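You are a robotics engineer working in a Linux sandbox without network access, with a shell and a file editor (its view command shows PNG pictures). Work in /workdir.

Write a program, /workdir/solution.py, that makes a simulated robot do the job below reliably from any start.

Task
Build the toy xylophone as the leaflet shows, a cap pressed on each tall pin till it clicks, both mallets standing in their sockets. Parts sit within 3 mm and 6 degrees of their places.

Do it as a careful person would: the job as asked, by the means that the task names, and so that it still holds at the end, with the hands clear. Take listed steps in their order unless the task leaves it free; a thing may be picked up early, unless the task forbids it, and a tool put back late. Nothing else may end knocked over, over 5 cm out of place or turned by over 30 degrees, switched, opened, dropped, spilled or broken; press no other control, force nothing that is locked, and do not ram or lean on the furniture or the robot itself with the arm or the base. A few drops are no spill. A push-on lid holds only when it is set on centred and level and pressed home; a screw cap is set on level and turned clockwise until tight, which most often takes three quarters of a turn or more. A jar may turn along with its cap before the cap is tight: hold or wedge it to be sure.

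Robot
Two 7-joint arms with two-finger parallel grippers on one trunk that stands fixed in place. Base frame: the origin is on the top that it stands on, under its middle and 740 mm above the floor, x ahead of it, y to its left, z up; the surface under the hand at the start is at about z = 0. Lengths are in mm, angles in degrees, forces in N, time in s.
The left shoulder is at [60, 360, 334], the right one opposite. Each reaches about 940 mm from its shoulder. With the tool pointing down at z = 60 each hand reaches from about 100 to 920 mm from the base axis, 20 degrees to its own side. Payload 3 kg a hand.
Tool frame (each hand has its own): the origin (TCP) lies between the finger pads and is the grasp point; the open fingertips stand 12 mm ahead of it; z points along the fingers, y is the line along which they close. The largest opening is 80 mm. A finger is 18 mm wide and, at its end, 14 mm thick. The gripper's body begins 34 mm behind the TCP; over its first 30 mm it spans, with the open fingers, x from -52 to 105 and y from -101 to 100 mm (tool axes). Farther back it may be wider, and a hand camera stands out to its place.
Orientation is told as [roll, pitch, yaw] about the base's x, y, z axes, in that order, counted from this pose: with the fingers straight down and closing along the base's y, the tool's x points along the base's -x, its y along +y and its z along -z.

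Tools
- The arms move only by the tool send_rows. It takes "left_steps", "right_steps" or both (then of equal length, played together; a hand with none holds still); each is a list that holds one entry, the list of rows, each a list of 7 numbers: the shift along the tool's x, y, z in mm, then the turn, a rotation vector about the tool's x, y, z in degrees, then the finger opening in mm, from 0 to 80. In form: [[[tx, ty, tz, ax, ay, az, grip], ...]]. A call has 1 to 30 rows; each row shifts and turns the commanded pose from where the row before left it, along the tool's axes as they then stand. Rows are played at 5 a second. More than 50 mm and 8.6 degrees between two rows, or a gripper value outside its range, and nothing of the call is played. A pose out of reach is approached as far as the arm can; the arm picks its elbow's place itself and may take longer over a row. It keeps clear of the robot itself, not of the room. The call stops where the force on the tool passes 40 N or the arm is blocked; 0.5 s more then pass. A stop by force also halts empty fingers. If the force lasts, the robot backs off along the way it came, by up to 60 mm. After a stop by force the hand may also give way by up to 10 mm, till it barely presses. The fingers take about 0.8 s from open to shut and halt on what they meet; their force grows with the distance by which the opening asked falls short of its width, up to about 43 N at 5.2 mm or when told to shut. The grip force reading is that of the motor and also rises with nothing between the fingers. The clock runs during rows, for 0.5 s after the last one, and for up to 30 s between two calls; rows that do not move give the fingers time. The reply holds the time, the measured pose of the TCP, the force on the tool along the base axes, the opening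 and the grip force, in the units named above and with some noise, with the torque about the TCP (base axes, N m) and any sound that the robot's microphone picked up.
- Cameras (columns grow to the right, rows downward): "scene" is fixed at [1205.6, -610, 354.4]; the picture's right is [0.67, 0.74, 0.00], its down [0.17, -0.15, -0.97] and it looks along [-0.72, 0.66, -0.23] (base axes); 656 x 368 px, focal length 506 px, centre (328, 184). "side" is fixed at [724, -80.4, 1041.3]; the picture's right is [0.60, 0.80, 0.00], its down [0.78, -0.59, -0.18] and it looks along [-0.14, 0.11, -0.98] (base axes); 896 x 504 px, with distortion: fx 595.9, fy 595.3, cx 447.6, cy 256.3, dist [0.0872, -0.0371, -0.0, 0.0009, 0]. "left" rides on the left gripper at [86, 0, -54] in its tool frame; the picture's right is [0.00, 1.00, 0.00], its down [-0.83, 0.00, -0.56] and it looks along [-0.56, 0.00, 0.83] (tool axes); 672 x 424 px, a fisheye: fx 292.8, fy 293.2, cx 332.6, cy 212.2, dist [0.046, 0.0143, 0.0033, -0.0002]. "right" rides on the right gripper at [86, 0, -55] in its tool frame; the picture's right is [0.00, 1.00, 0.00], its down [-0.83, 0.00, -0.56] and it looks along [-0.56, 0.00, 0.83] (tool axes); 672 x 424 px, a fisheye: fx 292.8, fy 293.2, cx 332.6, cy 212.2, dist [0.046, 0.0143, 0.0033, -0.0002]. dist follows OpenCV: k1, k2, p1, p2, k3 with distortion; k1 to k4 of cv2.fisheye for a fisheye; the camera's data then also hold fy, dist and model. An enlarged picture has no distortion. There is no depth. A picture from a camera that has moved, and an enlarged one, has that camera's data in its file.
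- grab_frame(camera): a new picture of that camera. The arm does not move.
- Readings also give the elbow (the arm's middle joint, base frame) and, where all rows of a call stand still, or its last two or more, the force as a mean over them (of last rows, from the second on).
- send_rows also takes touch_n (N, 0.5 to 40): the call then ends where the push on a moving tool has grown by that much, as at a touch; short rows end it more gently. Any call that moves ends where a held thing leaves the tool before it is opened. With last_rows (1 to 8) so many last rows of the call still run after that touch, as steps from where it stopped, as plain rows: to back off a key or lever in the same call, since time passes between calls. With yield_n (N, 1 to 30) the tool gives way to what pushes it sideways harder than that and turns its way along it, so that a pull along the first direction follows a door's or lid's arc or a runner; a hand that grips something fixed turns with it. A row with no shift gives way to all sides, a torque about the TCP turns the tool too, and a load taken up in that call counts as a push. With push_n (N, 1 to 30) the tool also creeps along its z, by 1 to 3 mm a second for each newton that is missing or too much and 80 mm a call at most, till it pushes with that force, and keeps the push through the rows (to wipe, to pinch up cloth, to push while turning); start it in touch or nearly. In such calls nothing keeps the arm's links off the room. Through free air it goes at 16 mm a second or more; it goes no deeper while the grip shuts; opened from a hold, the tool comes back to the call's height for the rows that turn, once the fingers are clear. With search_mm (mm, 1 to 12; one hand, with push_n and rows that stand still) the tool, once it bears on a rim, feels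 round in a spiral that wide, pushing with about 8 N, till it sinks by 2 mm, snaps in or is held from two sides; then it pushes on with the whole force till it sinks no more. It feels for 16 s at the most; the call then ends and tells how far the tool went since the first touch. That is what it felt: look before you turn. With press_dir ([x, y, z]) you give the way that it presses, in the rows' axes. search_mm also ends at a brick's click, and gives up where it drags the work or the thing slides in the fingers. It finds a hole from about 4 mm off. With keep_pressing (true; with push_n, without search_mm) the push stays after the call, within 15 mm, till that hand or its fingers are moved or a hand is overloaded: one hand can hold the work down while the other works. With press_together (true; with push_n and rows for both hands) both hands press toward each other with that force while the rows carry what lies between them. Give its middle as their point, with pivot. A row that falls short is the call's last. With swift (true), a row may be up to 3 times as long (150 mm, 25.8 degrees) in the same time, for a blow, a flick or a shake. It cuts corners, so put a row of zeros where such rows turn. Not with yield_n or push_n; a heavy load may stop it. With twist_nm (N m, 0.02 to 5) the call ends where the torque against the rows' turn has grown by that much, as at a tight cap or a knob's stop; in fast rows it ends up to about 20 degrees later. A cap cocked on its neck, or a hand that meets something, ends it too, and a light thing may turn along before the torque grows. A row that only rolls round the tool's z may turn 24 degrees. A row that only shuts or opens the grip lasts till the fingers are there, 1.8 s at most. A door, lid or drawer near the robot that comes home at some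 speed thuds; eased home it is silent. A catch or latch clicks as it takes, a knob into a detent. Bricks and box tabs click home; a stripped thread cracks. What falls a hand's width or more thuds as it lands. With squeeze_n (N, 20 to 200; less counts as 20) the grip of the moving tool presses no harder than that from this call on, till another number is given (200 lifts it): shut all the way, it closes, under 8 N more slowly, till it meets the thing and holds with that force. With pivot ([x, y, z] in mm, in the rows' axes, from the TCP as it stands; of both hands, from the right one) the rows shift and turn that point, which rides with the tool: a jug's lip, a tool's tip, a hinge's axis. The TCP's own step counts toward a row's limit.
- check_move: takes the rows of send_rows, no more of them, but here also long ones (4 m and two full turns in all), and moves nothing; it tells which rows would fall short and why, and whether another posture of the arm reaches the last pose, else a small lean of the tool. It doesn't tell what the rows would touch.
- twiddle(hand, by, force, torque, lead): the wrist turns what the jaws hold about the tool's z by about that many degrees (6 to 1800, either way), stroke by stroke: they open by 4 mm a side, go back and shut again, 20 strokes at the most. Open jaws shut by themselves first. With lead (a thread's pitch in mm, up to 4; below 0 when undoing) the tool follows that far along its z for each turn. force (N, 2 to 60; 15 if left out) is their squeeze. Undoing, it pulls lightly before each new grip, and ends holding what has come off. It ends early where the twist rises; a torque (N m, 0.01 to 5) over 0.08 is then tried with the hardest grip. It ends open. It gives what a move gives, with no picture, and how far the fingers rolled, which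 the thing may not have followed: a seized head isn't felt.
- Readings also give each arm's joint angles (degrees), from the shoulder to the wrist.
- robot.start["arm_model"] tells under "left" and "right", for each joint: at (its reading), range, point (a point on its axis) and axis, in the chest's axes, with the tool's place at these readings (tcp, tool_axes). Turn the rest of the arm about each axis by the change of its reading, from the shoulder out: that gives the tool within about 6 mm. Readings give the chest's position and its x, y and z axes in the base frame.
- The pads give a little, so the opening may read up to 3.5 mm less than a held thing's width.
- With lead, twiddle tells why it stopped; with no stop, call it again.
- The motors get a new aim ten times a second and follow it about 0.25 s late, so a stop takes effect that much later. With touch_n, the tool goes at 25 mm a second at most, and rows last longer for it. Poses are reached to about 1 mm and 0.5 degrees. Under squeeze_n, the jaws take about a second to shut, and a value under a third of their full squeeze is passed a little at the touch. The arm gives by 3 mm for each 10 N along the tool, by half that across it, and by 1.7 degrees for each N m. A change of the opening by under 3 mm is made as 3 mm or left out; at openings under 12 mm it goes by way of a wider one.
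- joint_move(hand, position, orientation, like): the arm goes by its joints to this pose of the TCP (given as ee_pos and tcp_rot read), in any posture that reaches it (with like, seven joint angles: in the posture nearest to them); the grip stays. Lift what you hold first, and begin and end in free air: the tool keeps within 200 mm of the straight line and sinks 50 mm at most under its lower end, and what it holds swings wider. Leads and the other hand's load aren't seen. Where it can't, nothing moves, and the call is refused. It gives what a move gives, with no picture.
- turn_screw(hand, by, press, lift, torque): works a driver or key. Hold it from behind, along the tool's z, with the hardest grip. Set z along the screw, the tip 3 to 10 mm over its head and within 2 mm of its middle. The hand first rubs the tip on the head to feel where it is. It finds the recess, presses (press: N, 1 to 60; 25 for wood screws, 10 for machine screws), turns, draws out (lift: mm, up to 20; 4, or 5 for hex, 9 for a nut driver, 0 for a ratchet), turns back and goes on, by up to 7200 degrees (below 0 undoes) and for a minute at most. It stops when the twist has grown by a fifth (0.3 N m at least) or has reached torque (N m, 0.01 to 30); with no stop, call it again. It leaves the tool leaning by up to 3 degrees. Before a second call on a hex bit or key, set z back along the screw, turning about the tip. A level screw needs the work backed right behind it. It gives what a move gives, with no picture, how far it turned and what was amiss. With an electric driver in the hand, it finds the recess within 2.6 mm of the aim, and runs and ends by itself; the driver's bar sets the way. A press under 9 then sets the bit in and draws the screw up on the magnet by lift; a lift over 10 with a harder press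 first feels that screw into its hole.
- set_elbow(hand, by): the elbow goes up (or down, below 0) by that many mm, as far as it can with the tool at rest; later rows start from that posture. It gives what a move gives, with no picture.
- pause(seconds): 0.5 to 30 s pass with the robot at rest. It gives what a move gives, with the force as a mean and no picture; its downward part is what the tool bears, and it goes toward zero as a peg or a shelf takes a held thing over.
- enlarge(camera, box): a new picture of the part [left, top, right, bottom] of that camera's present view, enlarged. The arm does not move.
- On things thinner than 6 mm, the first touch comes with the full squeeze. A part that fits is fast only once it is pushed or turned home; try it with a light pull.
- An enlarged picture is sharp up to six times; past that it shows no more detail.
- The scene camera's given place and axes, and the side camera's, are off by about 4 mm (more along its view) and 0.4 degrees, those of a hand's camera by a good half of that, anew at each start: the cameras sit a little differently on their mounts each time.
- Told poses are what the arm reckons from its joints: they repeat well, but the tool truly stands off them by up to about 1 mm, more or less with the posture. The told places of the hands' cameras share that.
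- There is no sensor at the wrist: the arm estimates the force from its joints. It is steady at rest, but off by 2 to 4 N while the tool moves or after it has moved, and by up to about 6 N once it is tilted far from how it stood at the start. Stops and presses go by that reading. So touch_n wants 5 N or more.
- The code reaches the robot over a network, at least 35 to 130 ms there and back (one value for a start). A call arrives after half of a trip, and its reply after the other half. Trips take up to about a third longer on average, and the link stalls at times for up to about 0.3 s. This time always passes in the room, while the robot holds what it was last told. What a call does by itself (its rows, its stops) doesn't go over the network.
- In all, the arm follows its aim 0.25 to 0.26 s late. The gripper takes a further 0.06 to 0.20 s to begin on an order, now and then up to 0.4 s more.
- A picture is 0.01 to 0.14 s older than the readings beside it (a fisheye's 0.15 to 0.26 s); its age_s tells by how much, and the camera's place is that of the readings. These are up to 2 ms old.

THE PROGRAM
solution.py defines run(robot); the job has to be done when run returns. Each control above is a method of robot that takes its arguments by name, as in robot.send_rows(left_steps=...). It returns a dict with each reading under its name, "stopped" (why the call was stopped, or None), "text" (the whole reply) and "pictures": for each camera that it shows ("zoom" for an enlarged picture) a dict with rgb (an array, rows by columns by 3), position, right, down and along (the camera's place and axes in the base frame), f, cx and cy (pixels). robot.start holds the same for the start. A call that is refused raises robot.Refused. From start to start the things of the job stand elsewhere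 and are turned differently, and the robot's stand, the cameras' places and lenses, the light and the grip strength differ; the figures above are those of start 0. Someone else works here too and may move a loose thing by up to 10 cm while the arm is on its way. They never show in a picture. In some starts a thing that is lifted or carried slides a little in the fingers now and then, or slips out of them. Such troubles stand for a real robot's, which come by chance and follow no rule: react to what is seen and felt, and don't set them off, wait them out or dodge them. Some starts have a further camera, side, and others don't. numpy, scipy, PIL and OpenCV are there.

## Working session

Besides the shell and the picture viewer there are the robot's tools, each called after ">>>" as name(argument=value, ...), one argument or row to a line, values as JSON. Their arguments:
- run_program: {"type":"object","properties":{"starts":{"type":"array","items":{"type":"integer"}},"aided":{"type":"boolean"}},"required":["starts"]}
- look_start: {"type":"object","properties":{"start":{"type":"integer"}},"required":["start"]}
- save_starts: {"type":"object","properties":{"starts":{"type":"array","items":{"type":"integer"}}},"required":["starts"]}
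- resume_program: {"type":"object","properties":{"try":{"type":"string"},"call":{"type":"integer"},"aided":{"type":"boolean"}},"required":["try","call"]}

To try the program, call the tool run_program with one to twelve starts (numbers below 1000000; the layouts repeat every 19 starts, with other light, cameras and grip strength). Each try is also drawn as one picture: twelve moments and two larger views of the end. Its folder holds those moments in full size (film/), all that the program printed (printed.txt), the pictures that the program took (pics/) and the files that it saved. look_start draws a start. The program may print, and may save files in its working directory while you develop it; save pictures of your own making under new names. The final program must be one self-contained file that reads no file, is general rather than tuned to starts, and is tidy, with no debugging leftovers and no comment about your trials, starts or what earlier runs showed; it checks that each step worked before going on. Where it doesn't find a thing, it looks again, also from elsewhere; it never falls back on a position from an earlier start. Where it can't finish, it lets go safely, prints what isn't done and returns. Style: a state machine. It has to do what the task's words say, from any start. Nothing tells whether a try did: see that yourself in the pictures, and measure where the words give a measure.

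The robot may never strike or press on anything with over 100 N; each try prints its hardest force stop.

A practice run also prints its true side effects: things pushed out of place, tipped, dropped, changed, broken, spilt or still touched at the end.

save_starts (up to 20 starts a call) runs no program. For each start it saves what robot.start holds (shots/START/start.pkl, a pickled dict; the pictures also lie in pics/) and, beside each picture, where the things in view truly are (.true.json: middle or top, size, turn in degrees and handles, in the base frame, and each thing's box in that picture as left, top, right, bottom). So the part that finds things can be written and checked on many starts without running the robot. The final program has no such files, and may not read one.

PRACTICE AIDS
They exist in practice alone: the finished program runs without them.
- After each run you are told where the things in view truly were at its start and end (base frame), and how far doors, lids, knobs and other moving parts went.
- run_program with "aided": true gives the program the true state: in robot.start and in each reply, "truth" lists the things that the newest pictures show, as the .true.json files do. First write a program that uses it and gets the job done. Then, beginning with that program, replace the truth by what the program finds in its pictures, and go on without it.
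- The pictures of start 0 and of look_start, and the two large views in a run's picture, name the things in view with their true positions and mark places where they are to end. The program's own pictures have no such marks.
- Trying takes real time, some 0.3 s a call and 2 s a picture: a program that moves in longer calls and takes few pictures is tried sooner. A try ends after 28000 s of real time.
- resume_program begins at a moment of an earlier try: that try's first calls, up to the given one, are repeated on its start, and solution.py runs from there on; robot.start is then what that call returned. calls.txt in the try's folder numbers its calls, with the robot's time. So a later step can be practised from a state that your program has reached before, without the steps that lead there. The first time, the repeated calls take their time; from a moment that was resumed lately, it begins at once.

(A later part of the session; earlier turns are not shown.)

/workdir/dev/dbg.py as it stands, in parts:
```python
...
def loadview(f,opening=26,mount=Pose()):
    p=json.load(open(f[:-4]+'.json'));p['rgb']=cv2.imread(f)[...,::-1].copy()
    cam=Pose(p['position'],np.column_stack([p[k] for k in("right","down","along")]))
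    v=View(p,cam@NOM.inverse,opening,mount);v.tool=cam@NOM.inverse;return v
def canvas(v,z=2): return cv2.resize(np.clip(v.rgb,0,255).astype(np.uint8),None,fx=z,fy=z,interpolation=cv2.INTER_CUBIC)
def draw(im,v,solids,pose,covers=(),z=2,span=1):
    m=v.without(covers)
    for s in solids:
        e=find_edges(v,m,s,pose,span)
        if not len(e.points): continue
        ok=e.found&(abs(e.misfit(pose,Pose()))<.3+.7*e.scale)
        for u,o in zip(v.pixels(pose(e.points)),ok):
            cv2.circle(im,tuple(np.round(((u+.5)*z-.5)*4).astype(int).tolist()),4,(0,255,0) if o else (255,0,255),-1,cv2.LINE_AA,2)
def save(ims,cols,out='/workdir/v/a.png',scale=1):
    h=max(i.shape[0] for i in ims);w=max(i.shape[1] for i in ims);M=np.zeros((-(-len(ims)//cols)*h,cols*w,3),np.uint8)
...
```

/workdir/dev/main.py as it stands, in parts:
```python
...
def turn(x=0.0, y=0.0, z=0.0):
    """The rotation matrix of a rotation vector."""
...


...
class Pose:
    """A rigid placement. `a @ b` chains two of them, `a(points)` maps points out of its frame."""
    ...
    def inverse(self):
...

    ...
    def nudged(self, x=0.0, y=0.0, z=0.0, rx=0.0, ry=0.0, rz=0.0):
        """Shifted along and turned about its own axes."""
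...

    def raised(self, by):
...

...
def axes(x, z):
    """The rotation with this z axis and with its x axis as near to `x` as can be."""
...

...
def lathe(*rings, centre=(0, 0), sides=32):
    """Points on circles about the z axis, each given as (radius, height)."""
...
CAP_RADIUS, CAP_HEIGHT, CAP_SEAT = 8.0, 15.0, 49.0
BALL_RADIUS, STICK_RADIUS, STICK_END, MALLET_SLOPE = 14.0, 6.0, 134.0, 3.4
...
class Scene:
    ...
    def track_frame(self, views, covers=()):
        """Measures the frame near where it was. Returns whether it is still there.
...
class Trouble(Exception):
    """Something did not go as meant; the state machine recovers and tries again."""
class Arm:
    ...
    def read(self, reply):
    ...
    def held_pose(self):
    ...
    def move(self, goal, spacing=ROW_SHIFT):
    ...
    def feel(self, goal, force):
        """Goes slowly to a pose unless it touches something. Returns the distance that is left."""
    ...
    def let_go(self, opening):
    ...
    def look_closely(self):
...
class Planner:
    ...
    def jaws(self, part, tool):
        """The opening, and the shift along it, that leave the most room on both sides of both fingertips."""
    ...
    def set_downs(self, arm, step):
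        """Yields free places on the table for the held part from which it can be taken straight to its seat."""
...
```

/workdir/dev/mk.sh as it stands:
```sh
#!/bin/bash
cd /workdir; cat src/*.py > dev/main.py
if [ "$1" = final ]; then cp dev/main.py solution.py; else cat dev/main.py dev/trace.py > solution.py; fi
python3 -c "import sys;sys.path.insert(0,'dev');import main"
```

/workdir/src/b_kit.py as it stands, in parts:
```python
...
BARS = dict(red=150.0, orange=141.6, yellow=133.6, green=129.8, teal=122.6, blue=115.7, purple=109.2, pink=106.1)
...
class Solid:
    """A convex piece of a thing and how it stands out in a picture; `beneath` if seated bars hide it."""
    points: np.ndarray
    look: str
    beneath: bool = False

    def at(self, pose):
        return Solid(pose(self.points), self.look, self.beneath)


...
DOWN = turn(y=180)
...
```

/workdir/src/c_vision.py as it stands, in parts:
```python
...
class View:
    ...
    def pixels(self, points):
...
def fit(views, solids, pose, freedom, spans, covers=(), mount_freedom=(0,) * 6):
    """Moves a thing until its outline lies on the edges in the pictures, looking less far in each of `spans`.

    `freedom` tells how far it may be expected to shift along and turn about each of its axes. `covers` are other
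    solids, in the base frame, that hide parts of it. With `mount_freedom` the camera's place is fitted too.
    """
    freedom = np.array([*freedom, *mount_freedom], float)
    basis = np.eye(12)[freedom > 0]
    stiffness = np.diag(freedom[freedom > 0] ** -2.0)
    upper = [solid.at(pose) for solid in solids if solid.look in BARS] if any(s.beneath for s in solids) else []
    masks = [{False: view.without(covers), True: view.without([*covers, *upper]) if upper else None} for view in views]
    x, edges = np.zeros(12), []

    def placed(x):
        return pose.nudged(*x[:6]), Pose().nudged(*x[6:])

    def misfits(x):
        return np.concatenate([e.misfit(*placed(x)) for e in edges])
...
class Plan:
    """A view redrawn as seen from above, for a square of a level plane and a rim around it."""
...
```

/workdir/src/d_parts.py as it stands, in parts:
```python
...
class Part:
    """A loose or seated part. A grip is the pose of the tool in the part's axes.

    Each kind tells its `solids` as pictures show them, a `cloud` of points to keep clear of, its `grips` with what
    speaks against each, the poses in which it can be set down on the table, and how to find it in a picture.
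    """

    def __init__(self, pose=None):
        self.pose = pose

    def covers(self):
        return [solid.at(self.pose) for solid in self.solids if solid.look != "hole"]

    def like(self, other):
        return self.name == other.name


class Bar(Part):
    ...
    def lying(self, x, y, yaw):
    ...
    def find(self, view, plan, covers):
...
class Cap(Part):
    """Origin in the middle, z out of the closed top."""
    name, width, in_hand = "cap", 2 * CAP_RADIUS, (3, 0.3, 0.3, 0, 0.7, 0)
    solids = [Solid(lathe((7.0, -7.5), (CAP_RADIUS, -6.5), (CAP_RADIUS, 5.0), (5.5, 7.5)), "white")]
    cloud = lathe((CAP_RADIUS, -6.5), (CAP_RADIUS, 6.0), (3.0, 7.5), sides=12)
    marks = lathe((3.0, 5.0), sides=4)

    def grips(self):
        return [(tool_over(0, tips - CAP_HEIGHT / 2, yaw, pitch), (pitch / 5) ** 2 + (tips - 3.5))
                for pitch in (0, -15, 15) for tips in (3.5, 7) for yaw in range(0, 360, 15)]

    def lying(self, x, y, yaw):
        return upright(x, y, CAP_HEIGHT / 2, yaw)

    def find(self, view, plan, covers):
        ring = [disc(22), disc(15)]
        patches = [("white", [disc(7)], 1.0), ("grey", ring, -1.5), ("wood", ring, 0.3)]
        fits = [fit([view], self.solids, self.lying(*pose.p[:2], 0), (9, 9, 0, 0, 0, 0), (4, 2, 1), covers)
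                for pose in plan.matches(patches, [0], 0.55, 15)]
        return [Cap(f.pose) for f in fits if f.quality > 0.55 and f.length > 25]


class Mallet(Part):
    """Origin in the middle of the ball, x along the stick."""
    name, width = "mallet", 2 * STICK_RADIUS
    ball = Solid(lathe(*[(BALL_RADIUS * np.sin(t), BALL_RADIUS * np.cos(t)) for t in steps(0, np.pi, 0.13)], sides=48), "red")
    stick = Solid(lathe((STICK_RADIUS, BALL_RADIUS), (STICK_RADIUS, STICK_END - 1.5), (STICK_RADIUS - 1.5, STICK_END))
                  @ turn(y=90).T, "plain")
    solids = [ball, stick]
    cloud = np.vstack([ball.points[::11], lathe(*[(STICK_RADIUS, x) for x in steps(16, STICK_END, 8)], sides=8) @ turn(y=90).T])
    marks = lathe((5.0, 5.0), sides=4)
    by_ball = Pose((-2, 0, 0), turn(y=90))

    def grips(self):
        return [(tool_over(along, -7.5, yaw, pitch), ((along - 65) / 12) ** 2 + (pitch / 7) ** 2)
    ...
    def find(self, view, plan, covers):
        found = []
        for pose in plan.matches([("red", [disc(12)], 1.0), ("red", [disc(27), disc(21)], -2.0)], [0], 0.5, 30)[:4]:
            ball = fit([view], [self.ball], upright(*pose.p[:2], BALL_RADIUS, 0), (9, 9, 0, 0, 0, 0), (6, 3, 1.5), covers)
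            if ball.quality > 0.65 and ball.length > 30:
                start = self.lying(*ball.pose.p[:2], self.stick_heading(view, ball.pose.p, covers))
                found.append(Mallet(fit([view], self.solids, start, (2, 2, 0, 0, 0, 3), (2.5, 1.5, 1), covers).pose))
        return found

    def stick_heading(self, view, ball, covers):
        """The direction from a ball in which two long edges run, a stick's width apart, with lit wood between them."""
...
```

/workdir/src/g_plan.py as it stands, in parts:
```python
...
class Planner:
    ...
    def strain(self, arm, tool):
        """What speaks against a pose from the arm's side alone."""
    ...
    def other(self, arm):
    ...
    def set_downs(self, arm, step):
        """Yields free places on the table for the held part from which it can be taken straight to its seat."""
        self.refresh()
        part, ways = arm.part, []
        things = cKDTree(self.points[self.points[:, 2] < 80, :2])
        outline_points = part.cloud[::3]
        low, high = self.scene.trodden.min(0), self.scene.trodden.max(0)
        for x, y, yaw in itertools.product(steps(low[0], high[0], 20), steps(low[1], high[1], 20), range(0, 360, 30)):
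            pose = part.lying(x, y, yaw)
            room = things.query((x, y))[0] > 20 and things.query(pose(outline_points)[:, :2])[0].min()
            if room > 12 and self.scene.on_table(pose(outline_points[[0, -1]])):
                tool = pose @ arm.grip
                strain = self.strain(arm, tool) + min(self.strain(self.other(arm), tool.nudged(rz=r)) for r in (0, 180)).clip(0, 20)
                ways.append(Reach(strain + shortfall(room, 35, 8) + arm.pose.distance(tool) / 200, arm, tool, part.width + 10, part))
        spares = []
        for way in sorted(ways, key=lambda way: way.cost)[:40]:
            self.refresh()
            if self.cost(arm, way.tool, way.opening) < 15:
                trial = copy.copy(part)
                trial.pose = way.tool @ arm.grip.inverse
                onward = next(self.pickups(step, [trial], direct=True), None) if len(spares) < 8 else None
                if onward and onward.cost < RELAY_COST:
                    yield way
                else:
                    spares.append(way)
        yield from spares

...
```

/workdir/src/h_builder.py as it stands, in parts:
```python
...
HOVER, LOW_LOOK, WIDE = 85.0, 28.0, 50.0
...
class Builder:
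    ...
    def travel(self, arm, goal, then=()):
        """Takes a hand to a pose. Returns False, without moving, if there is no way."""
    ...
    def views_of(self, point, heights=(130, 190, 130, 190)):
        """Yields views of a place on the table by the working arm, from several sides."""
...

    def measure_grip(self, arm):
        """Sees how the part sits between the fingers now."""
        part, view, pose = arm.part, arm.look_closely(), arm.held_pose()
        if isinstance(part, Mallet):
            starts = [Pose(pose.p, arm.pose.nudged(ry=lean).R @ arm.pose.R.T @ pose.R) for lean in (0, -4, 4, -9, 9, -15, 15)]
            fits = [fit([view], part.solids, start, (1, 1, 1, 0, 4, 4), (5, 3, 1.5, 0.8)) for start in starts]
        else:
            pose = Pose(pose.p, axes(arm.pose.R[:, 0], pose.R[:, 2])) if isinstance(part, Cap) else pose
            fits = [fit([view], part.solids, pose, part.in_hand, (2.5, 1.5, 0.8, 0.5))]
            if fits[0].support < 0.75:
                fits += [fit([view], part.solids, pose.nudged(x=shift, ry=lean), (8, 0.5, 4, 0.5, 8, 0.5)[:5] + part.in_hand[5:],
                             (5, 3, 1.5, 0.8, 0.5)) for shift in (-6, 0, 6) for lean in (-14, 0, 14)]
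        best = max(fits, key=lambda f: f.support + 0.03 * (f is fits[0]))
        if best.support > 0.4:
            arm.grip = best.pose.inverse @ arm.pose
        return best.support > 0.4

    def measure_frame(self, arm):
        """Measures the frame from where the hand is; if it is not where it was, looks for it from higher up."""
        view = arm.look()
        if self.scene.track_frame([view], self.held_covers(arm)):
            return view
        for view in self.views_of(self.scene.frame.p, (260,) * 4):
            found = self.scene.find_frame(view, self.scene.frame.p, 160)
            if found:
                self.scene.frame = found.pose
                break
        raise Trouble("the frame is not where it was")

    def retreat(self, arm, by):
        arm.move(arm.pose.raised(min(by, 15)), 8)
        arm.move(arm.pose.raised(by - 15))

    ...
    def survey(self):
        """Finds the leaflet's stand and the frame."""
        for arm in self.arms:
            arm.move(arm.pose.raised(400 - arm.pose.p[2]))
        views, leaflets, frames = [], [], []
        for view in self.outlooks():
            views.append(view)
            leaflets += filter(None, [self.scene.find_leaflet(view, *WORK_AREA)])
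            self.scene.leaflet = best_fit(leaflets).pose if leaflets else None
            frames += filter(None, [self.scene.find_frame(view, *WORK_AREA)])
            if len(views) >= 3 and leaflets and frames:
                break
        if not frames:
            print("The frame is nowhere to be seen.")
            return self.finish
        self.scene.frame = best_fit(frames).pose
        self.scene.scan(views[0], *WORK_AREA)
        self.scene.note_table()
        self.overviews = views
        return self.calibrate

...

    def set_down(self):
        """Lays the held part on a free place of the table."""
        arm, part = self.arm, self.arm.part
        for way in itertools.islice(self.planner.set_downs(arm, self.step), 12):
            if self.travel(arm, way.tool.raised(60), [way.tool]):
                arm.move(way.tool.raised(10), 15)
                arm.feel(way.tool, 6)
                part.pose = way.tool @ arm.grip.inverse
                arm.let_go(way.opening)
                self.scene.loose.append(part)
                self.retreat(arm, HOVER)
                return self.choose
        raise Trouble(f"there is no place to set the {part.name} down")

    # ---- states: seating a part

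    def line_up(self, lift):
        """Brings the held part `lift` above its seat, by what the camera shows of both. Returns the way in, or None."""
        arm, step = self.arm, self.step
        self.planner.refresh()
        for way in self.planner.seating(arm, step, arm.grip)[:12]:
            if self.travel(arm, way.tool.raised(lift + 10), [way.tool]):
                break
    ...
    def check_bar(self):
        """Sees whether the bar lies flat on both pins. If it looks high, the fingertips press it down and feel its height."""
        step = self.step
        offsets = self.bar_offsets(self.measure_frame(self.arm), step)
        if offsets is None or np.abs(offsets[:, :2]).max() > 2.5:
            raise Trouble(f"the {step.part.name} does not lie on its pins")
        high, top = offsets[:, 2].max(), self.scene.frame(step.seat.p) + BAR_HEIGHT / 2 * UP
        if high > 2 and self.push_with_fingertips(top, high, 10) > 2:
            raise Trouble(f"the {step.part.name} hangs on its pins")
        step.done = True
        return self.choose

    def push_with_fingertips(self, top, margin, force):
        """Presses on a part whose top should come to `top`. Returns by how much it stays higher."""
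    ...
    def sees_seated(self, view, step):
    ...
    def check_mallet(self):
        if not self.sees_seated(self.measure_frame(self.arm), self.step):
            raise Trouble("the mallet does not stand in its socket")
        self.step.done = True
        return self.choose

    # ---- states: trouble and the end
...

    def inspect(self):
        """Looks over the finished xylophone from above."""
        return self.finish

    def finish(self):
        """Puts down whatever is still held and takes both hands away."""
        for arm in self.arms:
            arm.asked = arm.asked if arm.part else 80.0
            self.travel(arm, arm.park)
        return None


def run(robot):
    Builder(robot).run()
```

View /workdir/v/a.png

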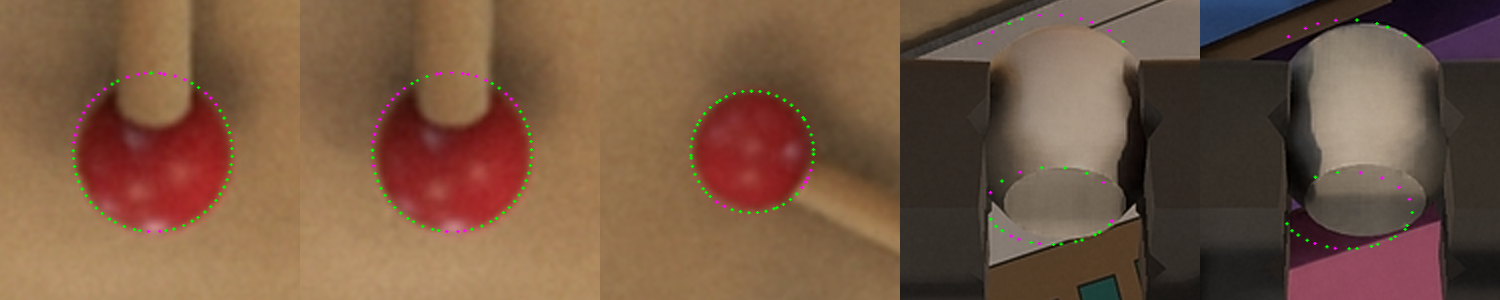

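```bash
cd /workdir && python3 - <<'E'
def sub(f,a,b,c=1):
    s=open(f).read();assert a in s,(f,a);open(f,'w').write(s.replace(a,b,c))
sub('src/b_kit.py','`beneath` if seated bars hide it.','`beneath` if the thing\'s other pieces hide it.')
sub('src/c_vision.py','for solid in solids if solid.look in BARS] if','for solid in solids if not solid.beneath] if')
sub('src/d_parts.py','sides=48), "red")','sides=48),\n                 "red", True)')
sub('src/d_parts.py','''            if ball.quality > 0.65 and ball.length > 30:
                start = self.lying(*ball.pose.p[:2], self.stick_heading(view, ball.pose.p, covers))
                found.append(Mallet(fit([view], self.solids, start, (2, 2, 0, 0, 0, 3), (2.5, 1.5, 1), covers).pose))
        return found
''','''            if ball.quality > 0.4 and ball.length > 30:
                start = self.lying(*ball.pose.p[:2], self.stick_heading(view, ball.pose.p, covers))
                found.append(fit([view], self.solids, start, (3, 3, 0, 0, 0, 3), (3, 1.5, 1), covers))
        return [Mallet(f.pose) for f in found if f.quality > 0.55]
''')
sub('src/g_plan.py','''strain = self.strain(arm, tool) + min(self.strain(self.other(arm), tool.nudged(rz=r)) for r in (0, 180)).clip(0, 20)''','''strain = self.strain(arm, tool) + min(20, *(self.strain(self.other(arm), tool.nudged(rz=r)) for r in (0, 180)))''')
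E
dev/mk.sh; cd dev; cat > t8.py <<'E'
from dbg import *
M=Pose((0.29,2.17,-4.8),turn(.14,0,0))
ims=[]
for n in('708','729','705'):
    v=loadview(f'/workdir/runs/015_start0/pics/{n}_left.png',50,M)
    plan=Plan(v,(390,230),130,30,14,2.0)
    for m in Mallet().find(v,plan,[]):
        f=fit([v],m.solids,m.pose,(3,3,0,0,0,3),(1,));print(n,m.pose.p,m.pose.yaw,f.support,f.fill)
M=Pose((-.81,-1.45,-4.63),turn(-.1,-.07,-.04))
fs=sorted(glob.glob('/workdir/runs/015_start1/pics/*zoom.png'))[-10:]
for n in fs:
    v=loadview(n,14.2,M)
    p=v.tool@Pose((0,0,8),DOWN)
    sol=Cap.solids+[Solid(lathe((5.5,7.5)),'plain')]
    f=fit([v],sol,p,(3,1,1,0,.7,0),(2.5,1.5,.8,.5));print((v.tool.inverse@f.pose).p,f.length,f.support)
    im=canvas(v,2);draw(im,v,sol,f.pose,z=2,span=.5);u=(v.pixels(p.p)*2).astype(int);ims.append(im[u[1]-130:u[1]+130,u[0]-130:u[0]+130])
save(ims,5)
E
python3 t8.py
```

```text
708 [390.29283492 229.24375513  14.09426779] 0.34879073532306953 0.8108108108108109 0.9891891891891892
729 [389.7919838  229.64651993  14.09909061] -1.1315592070006262 0.6141304347826086 0.9782608695652174
705 [390.63016    229.68368357  13.97491878] 0.09747195286705843 0.7734806629834254 1.0
[1.66815083 0.29484694 8.50919434] 33 0.7878787878787878
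[1.51310358 0.23263223 8.47121755] 34 0.7352941176470589
[1.46863992 0.25239244 8.47119356] 33 0.8181818181818182
[1.25789213 0.28174962 8.47386066] 32 0.96875
[1.20445546 0.24223104 8.46652366] 32 0.9375
[0.4855757  0.279498   8.37647057] 32 0.96875
[0.79105975 0.33700335 8.18698555] 26 0.9615384615384616
[1.75669978 0.27299326 8.4853526 ] 32 0.84375
[1.68533364 0.33610315 8.48926153] 34 0.8823529411764706
[1.56131368 0.24750339 8.31224855] 33 0.6060606060606061
```

View /workdir/v/a.png

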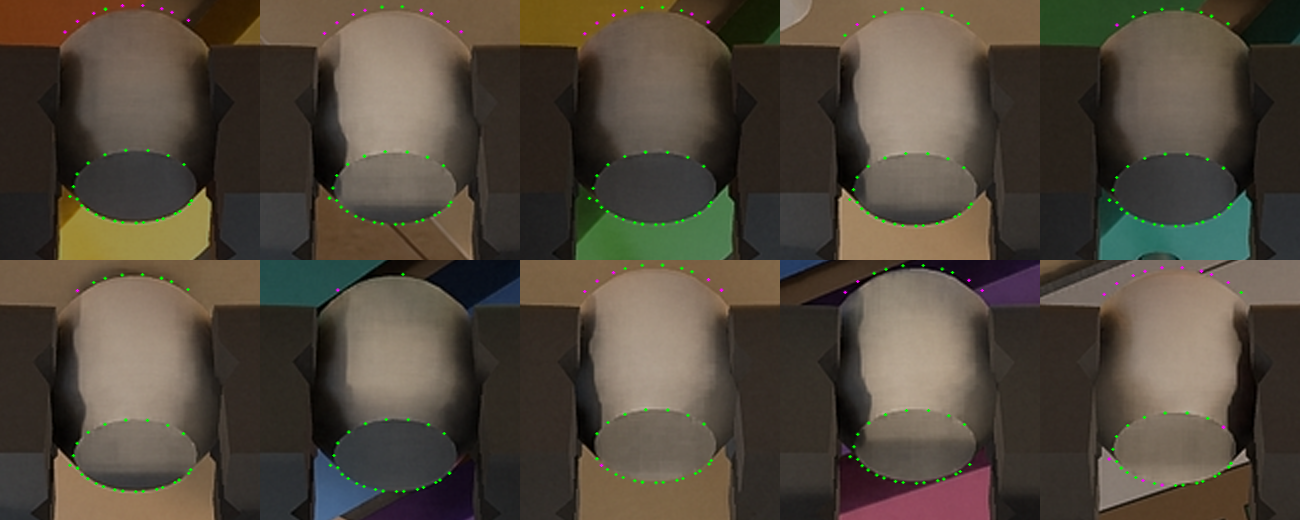

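```bash
cd /workdir/dev; cat > t8.py <<'E'
from dbg import *
vs=[]
for run,M in (('015_start1',Pose((-.81,-1.45,-4.63),turn(-.1,-.07,-.04))),('015_start0',Pose((-0.44,-0.09,-1.84),turn(-.12,.14,.09)))):
    fs=sorted(glob.glob(f'/workdir/runs/{run}/pics/*zoom.png'))
    fs=fs[-13:] if run[-1]=='1' else fs[16:32]
    vs+=[loadview(n,14.2,M) for n in fs]
for r0,r1,z1 in((7,8,-6.5),(7,7.6,-6.5),(7,7.3,-6.5),(6.5,7.6,-6.5),(6.5,8,-5.5),(6.5,8,-4.5),(6,8,-5.5),(6,7.5,-6),(7.3,7.4,-6.5)):
    sol=[Solid(lathe((r0,-7.5),(r1,z1),(8,0),(8,5),(5.5,7.5)),'white'),Solid(lathe((5.5,7.5)),'plain')]
    R=[]
    for v in vs:
        f=fit([v],sol,v.tool@Pose((0,0,8),DOWN),(3,.3,.3,0,.7,0),(2.5,1.5,.8,.5));R.append([f.support,*(v.tool.inverse@f.pose).p])
    R=np.array(R);print(r0,r1,z1,R.mean(0).round(2),R[:,0].min().round(2))
E
python3 t8.py
```

```text
7 8 -6.5 [0.77 2.17 0.01 8.05] 0.61
7 7.6 -6.5 [0.82 2.17 0.01 8.05] 0.61
7 7.3 -6.5 [0.82 2.19 0.   8.05] 0.61
6.5 7.6 -6.5 [0.89 2.15 0.   8.05] 0.68
6.5 8 -5.5 [0.94 2.24 0.   8.05] 0.68
6.5 8 -4.5 [ 0.94  2.26 -0.01  8.05] 0.67
6 8 -5.5 [ 0.95  2.43 -0.    8.04] 0.65
6 7.5 -6 [ 0.97  2.45 -0.01  8.04] 0.74
7.3 7.4 -6.5 [0.73 2.28 0.01 8.04] 0.63
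```

```bash
cd /workdir && python3 - <<'E'
def sub(f,a,b,c=1):
    s=open(f).read();assert a in s,(f,a);open(f,'w').write(s.replace(a,b,c))
sub('src/d_parts.py','''    solids = [Solid(lathe((7.0, -7.5), (CAP_RADIUS, -6.5), (CAP_RADIUS, 5.0), (5.5, 7.5)), "white")]
''','''    solids = [Solid(lathe((6.2, -7.5), (7.8, -5.5), (CAP_RADIUS, 0), (CAP_RADIUS, 5.0), (5.5, 7.5)), "white")]
    details = [Solid(lathe((5.5, 7.5)), "plain")]
''')
sub('src/d_parts.py','''    Each kind tells its `solids` as pictures show them, a `cloud` of points to keep clear of, its `grips` with what
    speaks against each, the poses in which it can be set down on the table, and how to find it in a picture.
    """
''','''    Each kind tells its `solids` as pictures show them (and `details` that only close-ups show), a `cloud` of points
    to keep clear of, its `grips` with what speaks against each, how it lies on the table, and how to find it there.
    """
    details = []
''')
f='src/h_builder.py'
s=open(f).read()
i=s.index('    def measure_grip');j=s.index('    def measure_frame')
s=s[:i]+'''    def measure_grip(self, arm):
        """Sees how the part sits between the fingers now. It may have slid or swung about the line of the jaws."""
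        part, view, pose = arm.part, arm.look_closely(), arm.held_pose()
        if isinstance(part, Cap):
            pose = Pose(pose.p, axes(arm.pose.R[:, 0], pose.R[:, 2]))
        solids, pinch = part.solids + part.details, arm.pose.nudged(z=4)
        best = first = fit([view], solids, pose, part.in_hand, (2.5, 1.5, 0.8, 0.5))
        if first.support < 0.8:
            starts = [pinch.nudged(x=shift, ry=lean) @ pinch.inverse @ pose for shift in (0, -6, 6) for lean in (0, -7, 7, -15, 15)]
            loose = (8, 0.5, 4, 0.5, 6, 0.5) if isinstance(part, Bar) else (3, 1, 3, 0, 4, 2 * isinstance(part, Mallet))
            other = max((fit([view], solids, start, loose, (4, 2.5, 1.5, 0.8, 0.5)) for start in starts), key=lambda f: f.support)
            best = other if other.support > max(first.support + 0.1, 0.65) else first
        if best.support > 0.5:
            arm.grip = best.pose.inverse @ arm.pose

'''+s[j:]
open(f,'w').write(s)
sub('src/d_parts.py','''    name, width = "mallet", 2 * STICK_RADIUS
''','''    name, width, in_hand = "mallet", 2 * STICK_RADIUS, (1, 1, 1, 0, 4, 4)
''')
E
sed -n '844,903p' runs/015_start0/trace.txt | cut -c1-175
```

```text
STATE hand_over a mallet in socket 1 left t=646 cpu=65
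  #598 send l 19  -> [520.4, 99.8, 161.8] [0.5, -44.9, -90.3] w 10.6 F [-2.8, 0.1, 1.4] q [36, 12, -14, 135, 78, 45, -133]  
  #600 send r 18  -> [517.6, -0.4, 255.5] [45.0, 0.2, 0.3] w 49.9 F [1.1, 0.8, 1.4] q [6, 7, 27, 129, 66, 38, -20]  
  #601 enlarge right
    fit hand_over [520.9, 51.2, 201.7] y89.7 t44.8 d [3.39, -0.91, -1.44] [0.0, 0.0, 0.0] n49 s0.86 f0.86
    fit hand_over [520.0, 40.1, 193.9] y89.7 t44.8 d [1.04, -0.02, -0.86] [0.0, 0.0, 0.0] n50 s0.18 f0.34
    fit hand_over [520.1, 57.1, 212.4] y89.7 t44.8 d [0.06, -0.13, -3.7] [0.0, 0.0, 0.0] n50 s0.36 f0.32
    fit hand_over [520.7, 50.9, 202.1] y89.7 t44.8 d [16.98, -0.66, -1.38] [0.0, 0.0, 0.0] n49 s0.88 f0.80
    fit hand_over [521.1, 51.4, 201.5] y89.7 t44.8 d [-10.29, -1.11, -1.48] [0.0, 0.0, 0.0] n49 s0.86 f0.86
    fit hand_over [520.9, 51.3, 201.8] y90.4 t43.1 d [0.45, -0.19, 0.02] [-0.0, 0.0, -0.0] n46 s0.63 f0.87
  #602 send r 5  -> [521.4, 31.0, 220.8] [47.1, 0.4, 0.2] w 49.9 F [1.7, -0.8, 2.1] q [8, 14, 28, 126, 71, 33, -25]  
  #603 enlarge right
    fit hand_over [521.1, 51.5, 201.7] y90.4 t43.1 d [-0.43, -0.45, 0.62] [0.0, 0.0, 0.0] n49 s0.78 f0.82
    fit hand_over [520.7, 43.6, 194.1] y90.4 t43.1 d [-1.06, -0.07, 3.69] [0.0, 0.0, 0.0] n50 s0.08 f0.36
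    fit hand_over [520.6, 56.0, 207.2] y90.4 t43.1 d [-0.85, 0.03, -6.32] [0.0, 0.0, 0.0] n50 s0.16 f0.42
    fit hand_over [520.9, 51.4, 201.9] y90.4 t43.1 d [13.33, -0.27, 0.69] [0.0, 0.0, 0.0] n50 s0.84 f0.44
    fit hand_over [520.7, 56.8, 197.6] y90.4 t43.1 d [-7.75, -0.04, 1.2] [0.0, 0.0, 0.0] n49 s0.24 f0.47
    fit hand_over [521.7, 51.9, 201.2] y90.6 t44.4 d [0.67, -0.64, -0.07] [-0.0, 0.8, -0.5] n71 s0.63 f0.89
  #604 send r 4  -> [522.3, 50.7, 202.8] [45.4, 0.1, 0.3] w 49.9 F [1.5, 1.3, 0.9] q [10, 18, 28, 123, 69, 29, -24]  
  #605 send r 2  -> [522.4, 50.7, 202.6] [45.7, 0.4, 0.3] w 49.9 F [1.9, 1.1, 1.4] q [10, 18, 29, 123, 69, 30, -24]  
  #606 send r 2  -> [522.3, 50.6, 202.7] [45.7, 0.4, 0.3] w 25.2 F [1.8, 1.0, 1.7] q [10, 18, 28, 123, 69, 30, -24]  
  #607 send l 2  -> [520.1, 99.9, 161.8] [0.5, -44.9, -90.4] w 30.5 F [-1.1, -1.0, 3.1] q [35, 12, -14, 135, 78, 45, -133]  
  #608 send l 4  -> [520.4, 117.0, 179.4] [0.5, -44.9, -90.4] w 30.5 F [-2.2, -0.6, -1.5] q [34, 9, -15, 136, 74, 46, -131]  
  #609 send l 3  -> [519.8, 149.0, 232.0] [0.5, -44.9, -90.4] w 30.5 F [-0.8, -1.4, 0.4] q [32, 0, -18, 139, 64, 49, -124]  
  #611 send l 22  -> [380.3, 619.6, 450.0] [0.1, 0.1, 30.1] w 30.5 F [-1.5, 0.5, -0.1] q [-20, -28, -15, 128, -7, 79, -2]  
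STATE seat_mallet a mallet in socket 1 right t=669 cpu=65
  #612 enlarge right
    fit measure_grip [521.5, 52.3, 201.6] y90.4 t44.9 d [-0.35, 0.26, 0.45] [-0.0, 0.5, -0.1] n164 s0.73 f0.99
    fit measure_grip [521.3, 52.2, 201.5] y87.6 t44.7 d [-0.41, 0.39, 0.27] [-0.0, 0.4, 1.9] n165 s0.66 f1.00
    fit measure_grip [521.5, 52.3, 201.5] y89.4 t44.9 d [-0.31, 0.27, 0.39] [0.0, 0.5, -4.9] n164 s0.71 f1.00
    fit measure_grip [521.2, 52.1, 201.5] y86.1 t44.7 d [-0.52, 0.46, 0.27] [-0.0, 0.3, 5.8] n165 s0.67 f1.00
    fit measure_grip [521.6, 52.3, 201.5] y90.0 t44.9 d [-0.25, 0.17, 0.4] [0.0, 0.5, -9.4] n164 s0.68 f1.00
    fit measure_grip [521.2, 52.0, 201.4] y84.3 t44.6 d [-0.58, 0.45, 0.19] [-0.0, 0.2, 10.5] n165 s0.64 f0.99
    fit measure_grip [521.7, 52.4, 201.5] y90.6 t44.9 d [-0.24, 0.08, 0.44] [0.0, 0.5, -15.0] n164 s0.71 f0.99
  #614 send r 22  -> [495.2, -286.0, 185.8] [0.7, 0.0, 11.6] w 25.2 F [1.4, -0.1, 2.7] q [11, -4, -1, 148, 1, 36, -3]  
  #615 enlarge right
    fit measure_grip [494.1, -285.7, 184.6] y-14.8 t89.9 d [-0.51, 0.24, 0.16] [-0.0, 0.2, -0.1] n164 s0.87 f0.98
    fit measure_grip [494.0, -285.8, 184.7] y-12.1 t89.9 d [-0.55, 0.24, 0.15] [-0.0, 0.2, 3.9] n164 s0.86 f0.98
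    fit measure_grip [494.3, -285.8, 184.4] y-167.1 t89.9 d [-0.29, 0.06, 0.01] [0.0, 0.2, -1.3] n164 s0.87 f0.98
    fit measure_grip [494.0, -285.8, 184.7] y2.6 t89.9 d [-0.57, 0.23, 0.13] [-0.0, 0.2, 8.6] n164 s0.79 f0.97
    fit measure_grip [494.4, -285.8, 184.4] y-167.5 t89.9 d [-0.25, -0.03, 0.01] [0.0, 0.2, -2.0] n164 s0.55 f0.98
    fit measure_grip [494.1, -285.8, 184.6] y15.2 t89.7 d [-0.52, 0.15, 0.09] [-0.0, -0.2, 10.7] n164 s0.70 f0.98
    fit measure_grip [494.4, -286.0, 184.3] y-172.4 t88.7 d [-0.19, 0.02, -0.18] [-0.0, -1.2, 3.7] n165 s0.46 f0.96
  #616 grab_frame right
    fit track_frame [538.1, -182.9, 0.0] y-153.2 t0.0 d [0.62, -0.73, 0.0] [0.0, 0.0, 0.0] n1109 s0.86 f0.98
  #617 send r 2  -> [495.6, -285.9, 180.5] [0.7, 0.0, 11.6] w 25.2 F [2.1, 0.6, 3.5] q [11, -3, -1, 148, 1, 35, -3]  
  #618 send r 2  -> [495.8, -286.0, 178.1] [0.8, 0.7, 12.1] w 25.2 F [2.2, 0.9, 2.9] q [11, -2, -1, 147, 1, 36, -4]  
  #619 send r 2  -> [496.3, -285.6, 175.6] [1.1, 0.3, 11.6] w 25.2 F [3.0, -0.6, 3.4] q [11, -2, -1, 148, 2, 35, -4]  
  #620 send r 2  -> [496.1, -285.5, 176.6] [0.7, 0.0, 11.5] w 25.2 F [2.9, -0.3, 2.6] q [11, -2, -1, 148, 1, 35, -3]  
  #621 send r 2  -> [496.1, -286.7, 175.8] [0.7, 0.0, 12.0] w 25.2 F [1.9, -0.2, 1.7] q [11, -2, -1, 148, 1, 34, -4]  
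  #622 send r 2  -> [496.1, -286.1, 175.4] [0.8, 0.5, 11.6] w 25.2 F [2.0, 0.0, 1.0] q [11, -2, -1, 148, 1, 35, -3]  
  #623 send r 11 {'touch_n': 7} -> [495.8, -285.6, 146.4] [0.8, 0.5, 11.6] w 25.2 F [-0.7, 0.7, 2.8] q [11, 2, -1, 148, 2, 30, -3]  
  #624 send r 2  -> [495.8, -285.6, 146.4] [0.8, 0.5, 12.1] w 42.0 F [-0.5, 0.5, 3.1] q [11, 2, -1, 148, 2, 30, -4]  
  #625 send r 3  -> [495.8, -285.6, 161.6] [0.8, 0.5, 12.1] w 42.0 F [0.6, 0.5, -0.1] q [11, 0, -1, 148, 1, 33, -4]  
  #626 send r 3  -> [494.9, -285.5, 217.0] [0.8, 0.5, 12.1] w 42.0 F [1.6, 1.1, 0.9] q [10, -8, -1, 146, 1, 42, -3]  
STATE check_mallet a mallet in socket 1 right t=687 cpu=66
  #627 grab_frame right
    fit track_frame [537.7, -183.1, 0.0] y-153.1 t0.0 d [0.42, 0.01, 0.0] [0.0, 0.0, 0.0] n1189 s0.88 f0.98
    fit sees_seated [495.5, -285.5, 143.6] y-153.1 t90.0 d [2.42, 0.1, -1.11] [0.0, 0.0, 0.0] n60 s1.00 f1.00
STATE choose a mallet in socket 1 right t=687 cpu=66
```

```bash
cd /workdir && python3 - <<'E'
def sub(f,a,b,c=1):
    s=open(f).read();assert a in s,(f,a);open(f,'w').write(s.replace(a,b,c))
f='src/h_builder.py'
sub(f,'''        step.done = True
        return self.choose

    def push_with''','''        return self.tick_off()

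    def push_with''')
sub(f,'''        step.done = True
        return self.choose

    def hand_over''','''        return self.tick_off()

    def hand_over''')
sub(f,'''        self.step.done = True
        return self.choose
''','''        return self.tick_off()
''')
sub(f,'''    def retreat(self''','''    def tick_off(self):
        self.step.done, self.last_seen = True, None
        return self.choose

    def retreat(self''')
sub(f,'        self.overviews = views\n','')
s=open(f).read()
i=s.index('    def inspect');j=s.index('def run(robot)')
s=s[:i]+'''    def inspect(self):
        """Looks over the finished xylophone from several sides, and takes up again any step whose part is not there."""
        unseen, self.inspections = list(self.scene.steps), self.inspections + 1
        self.arm.asked = 80.0
        for view in self.views_of(self.scene.frame.p, (230,) * 4):
            self.scene.track_frame([view])
            unseen = [step for step in unseen if not self.sees_seated(view, step)]
            if not unseen:
                return self.finish
        for step in unseen:
            step.done = False
        return self.choose if self.inspections < 3 else self.finish

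    def finish(self):
        """Puts down whatever is still held and takes both hands away."""
        for arm in sorted(self.arms, key=lambda arm: arm is not self.arm):
            if arm.part:
                self.lay_down(arm)
            arm.asked = arm.asked if arm.part else 80.0
            self.travel(arm, arm.park)
        return None


'''+s[j:]
i=s.index('    def set_down');j=s.index('    # ---- states: seating')
s=s[:i]+'''    def set_down(self):
        """Lays the held part on the table, to take it up anew."""
        if not self.lay_down(self.arm):
            raise Trouble(f"there is no place to set the {self.arm.part.name} down")
        return self.choose

'''+s[j:]
s=s.replace('''    def retreat(self''','''    def lay_down(self, arm):
        """Lays the held part on a free place of the table. Returns whether there was one."""
        part = arm.part
        for way in itertools.islice(self.planner.set_downs(arm, self.step), 12):
            if self.travel(arm, way.tool.raised(60), [way.tool]):
                arm.move(way.tool.raised(10), 15)
                arm.feel(way.tool, 6)
                part.pose = way.tool @ arm.grip.inverse
                arm.let_go(way.opening)
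                self.scene.loose.append(part)
                self.retreat(arm, HOVER)
                return True
        return False

    def retreat(self''',1)
open(f,'w').write(s)
E
dev/mk.sh
```

```text
(no output)
```

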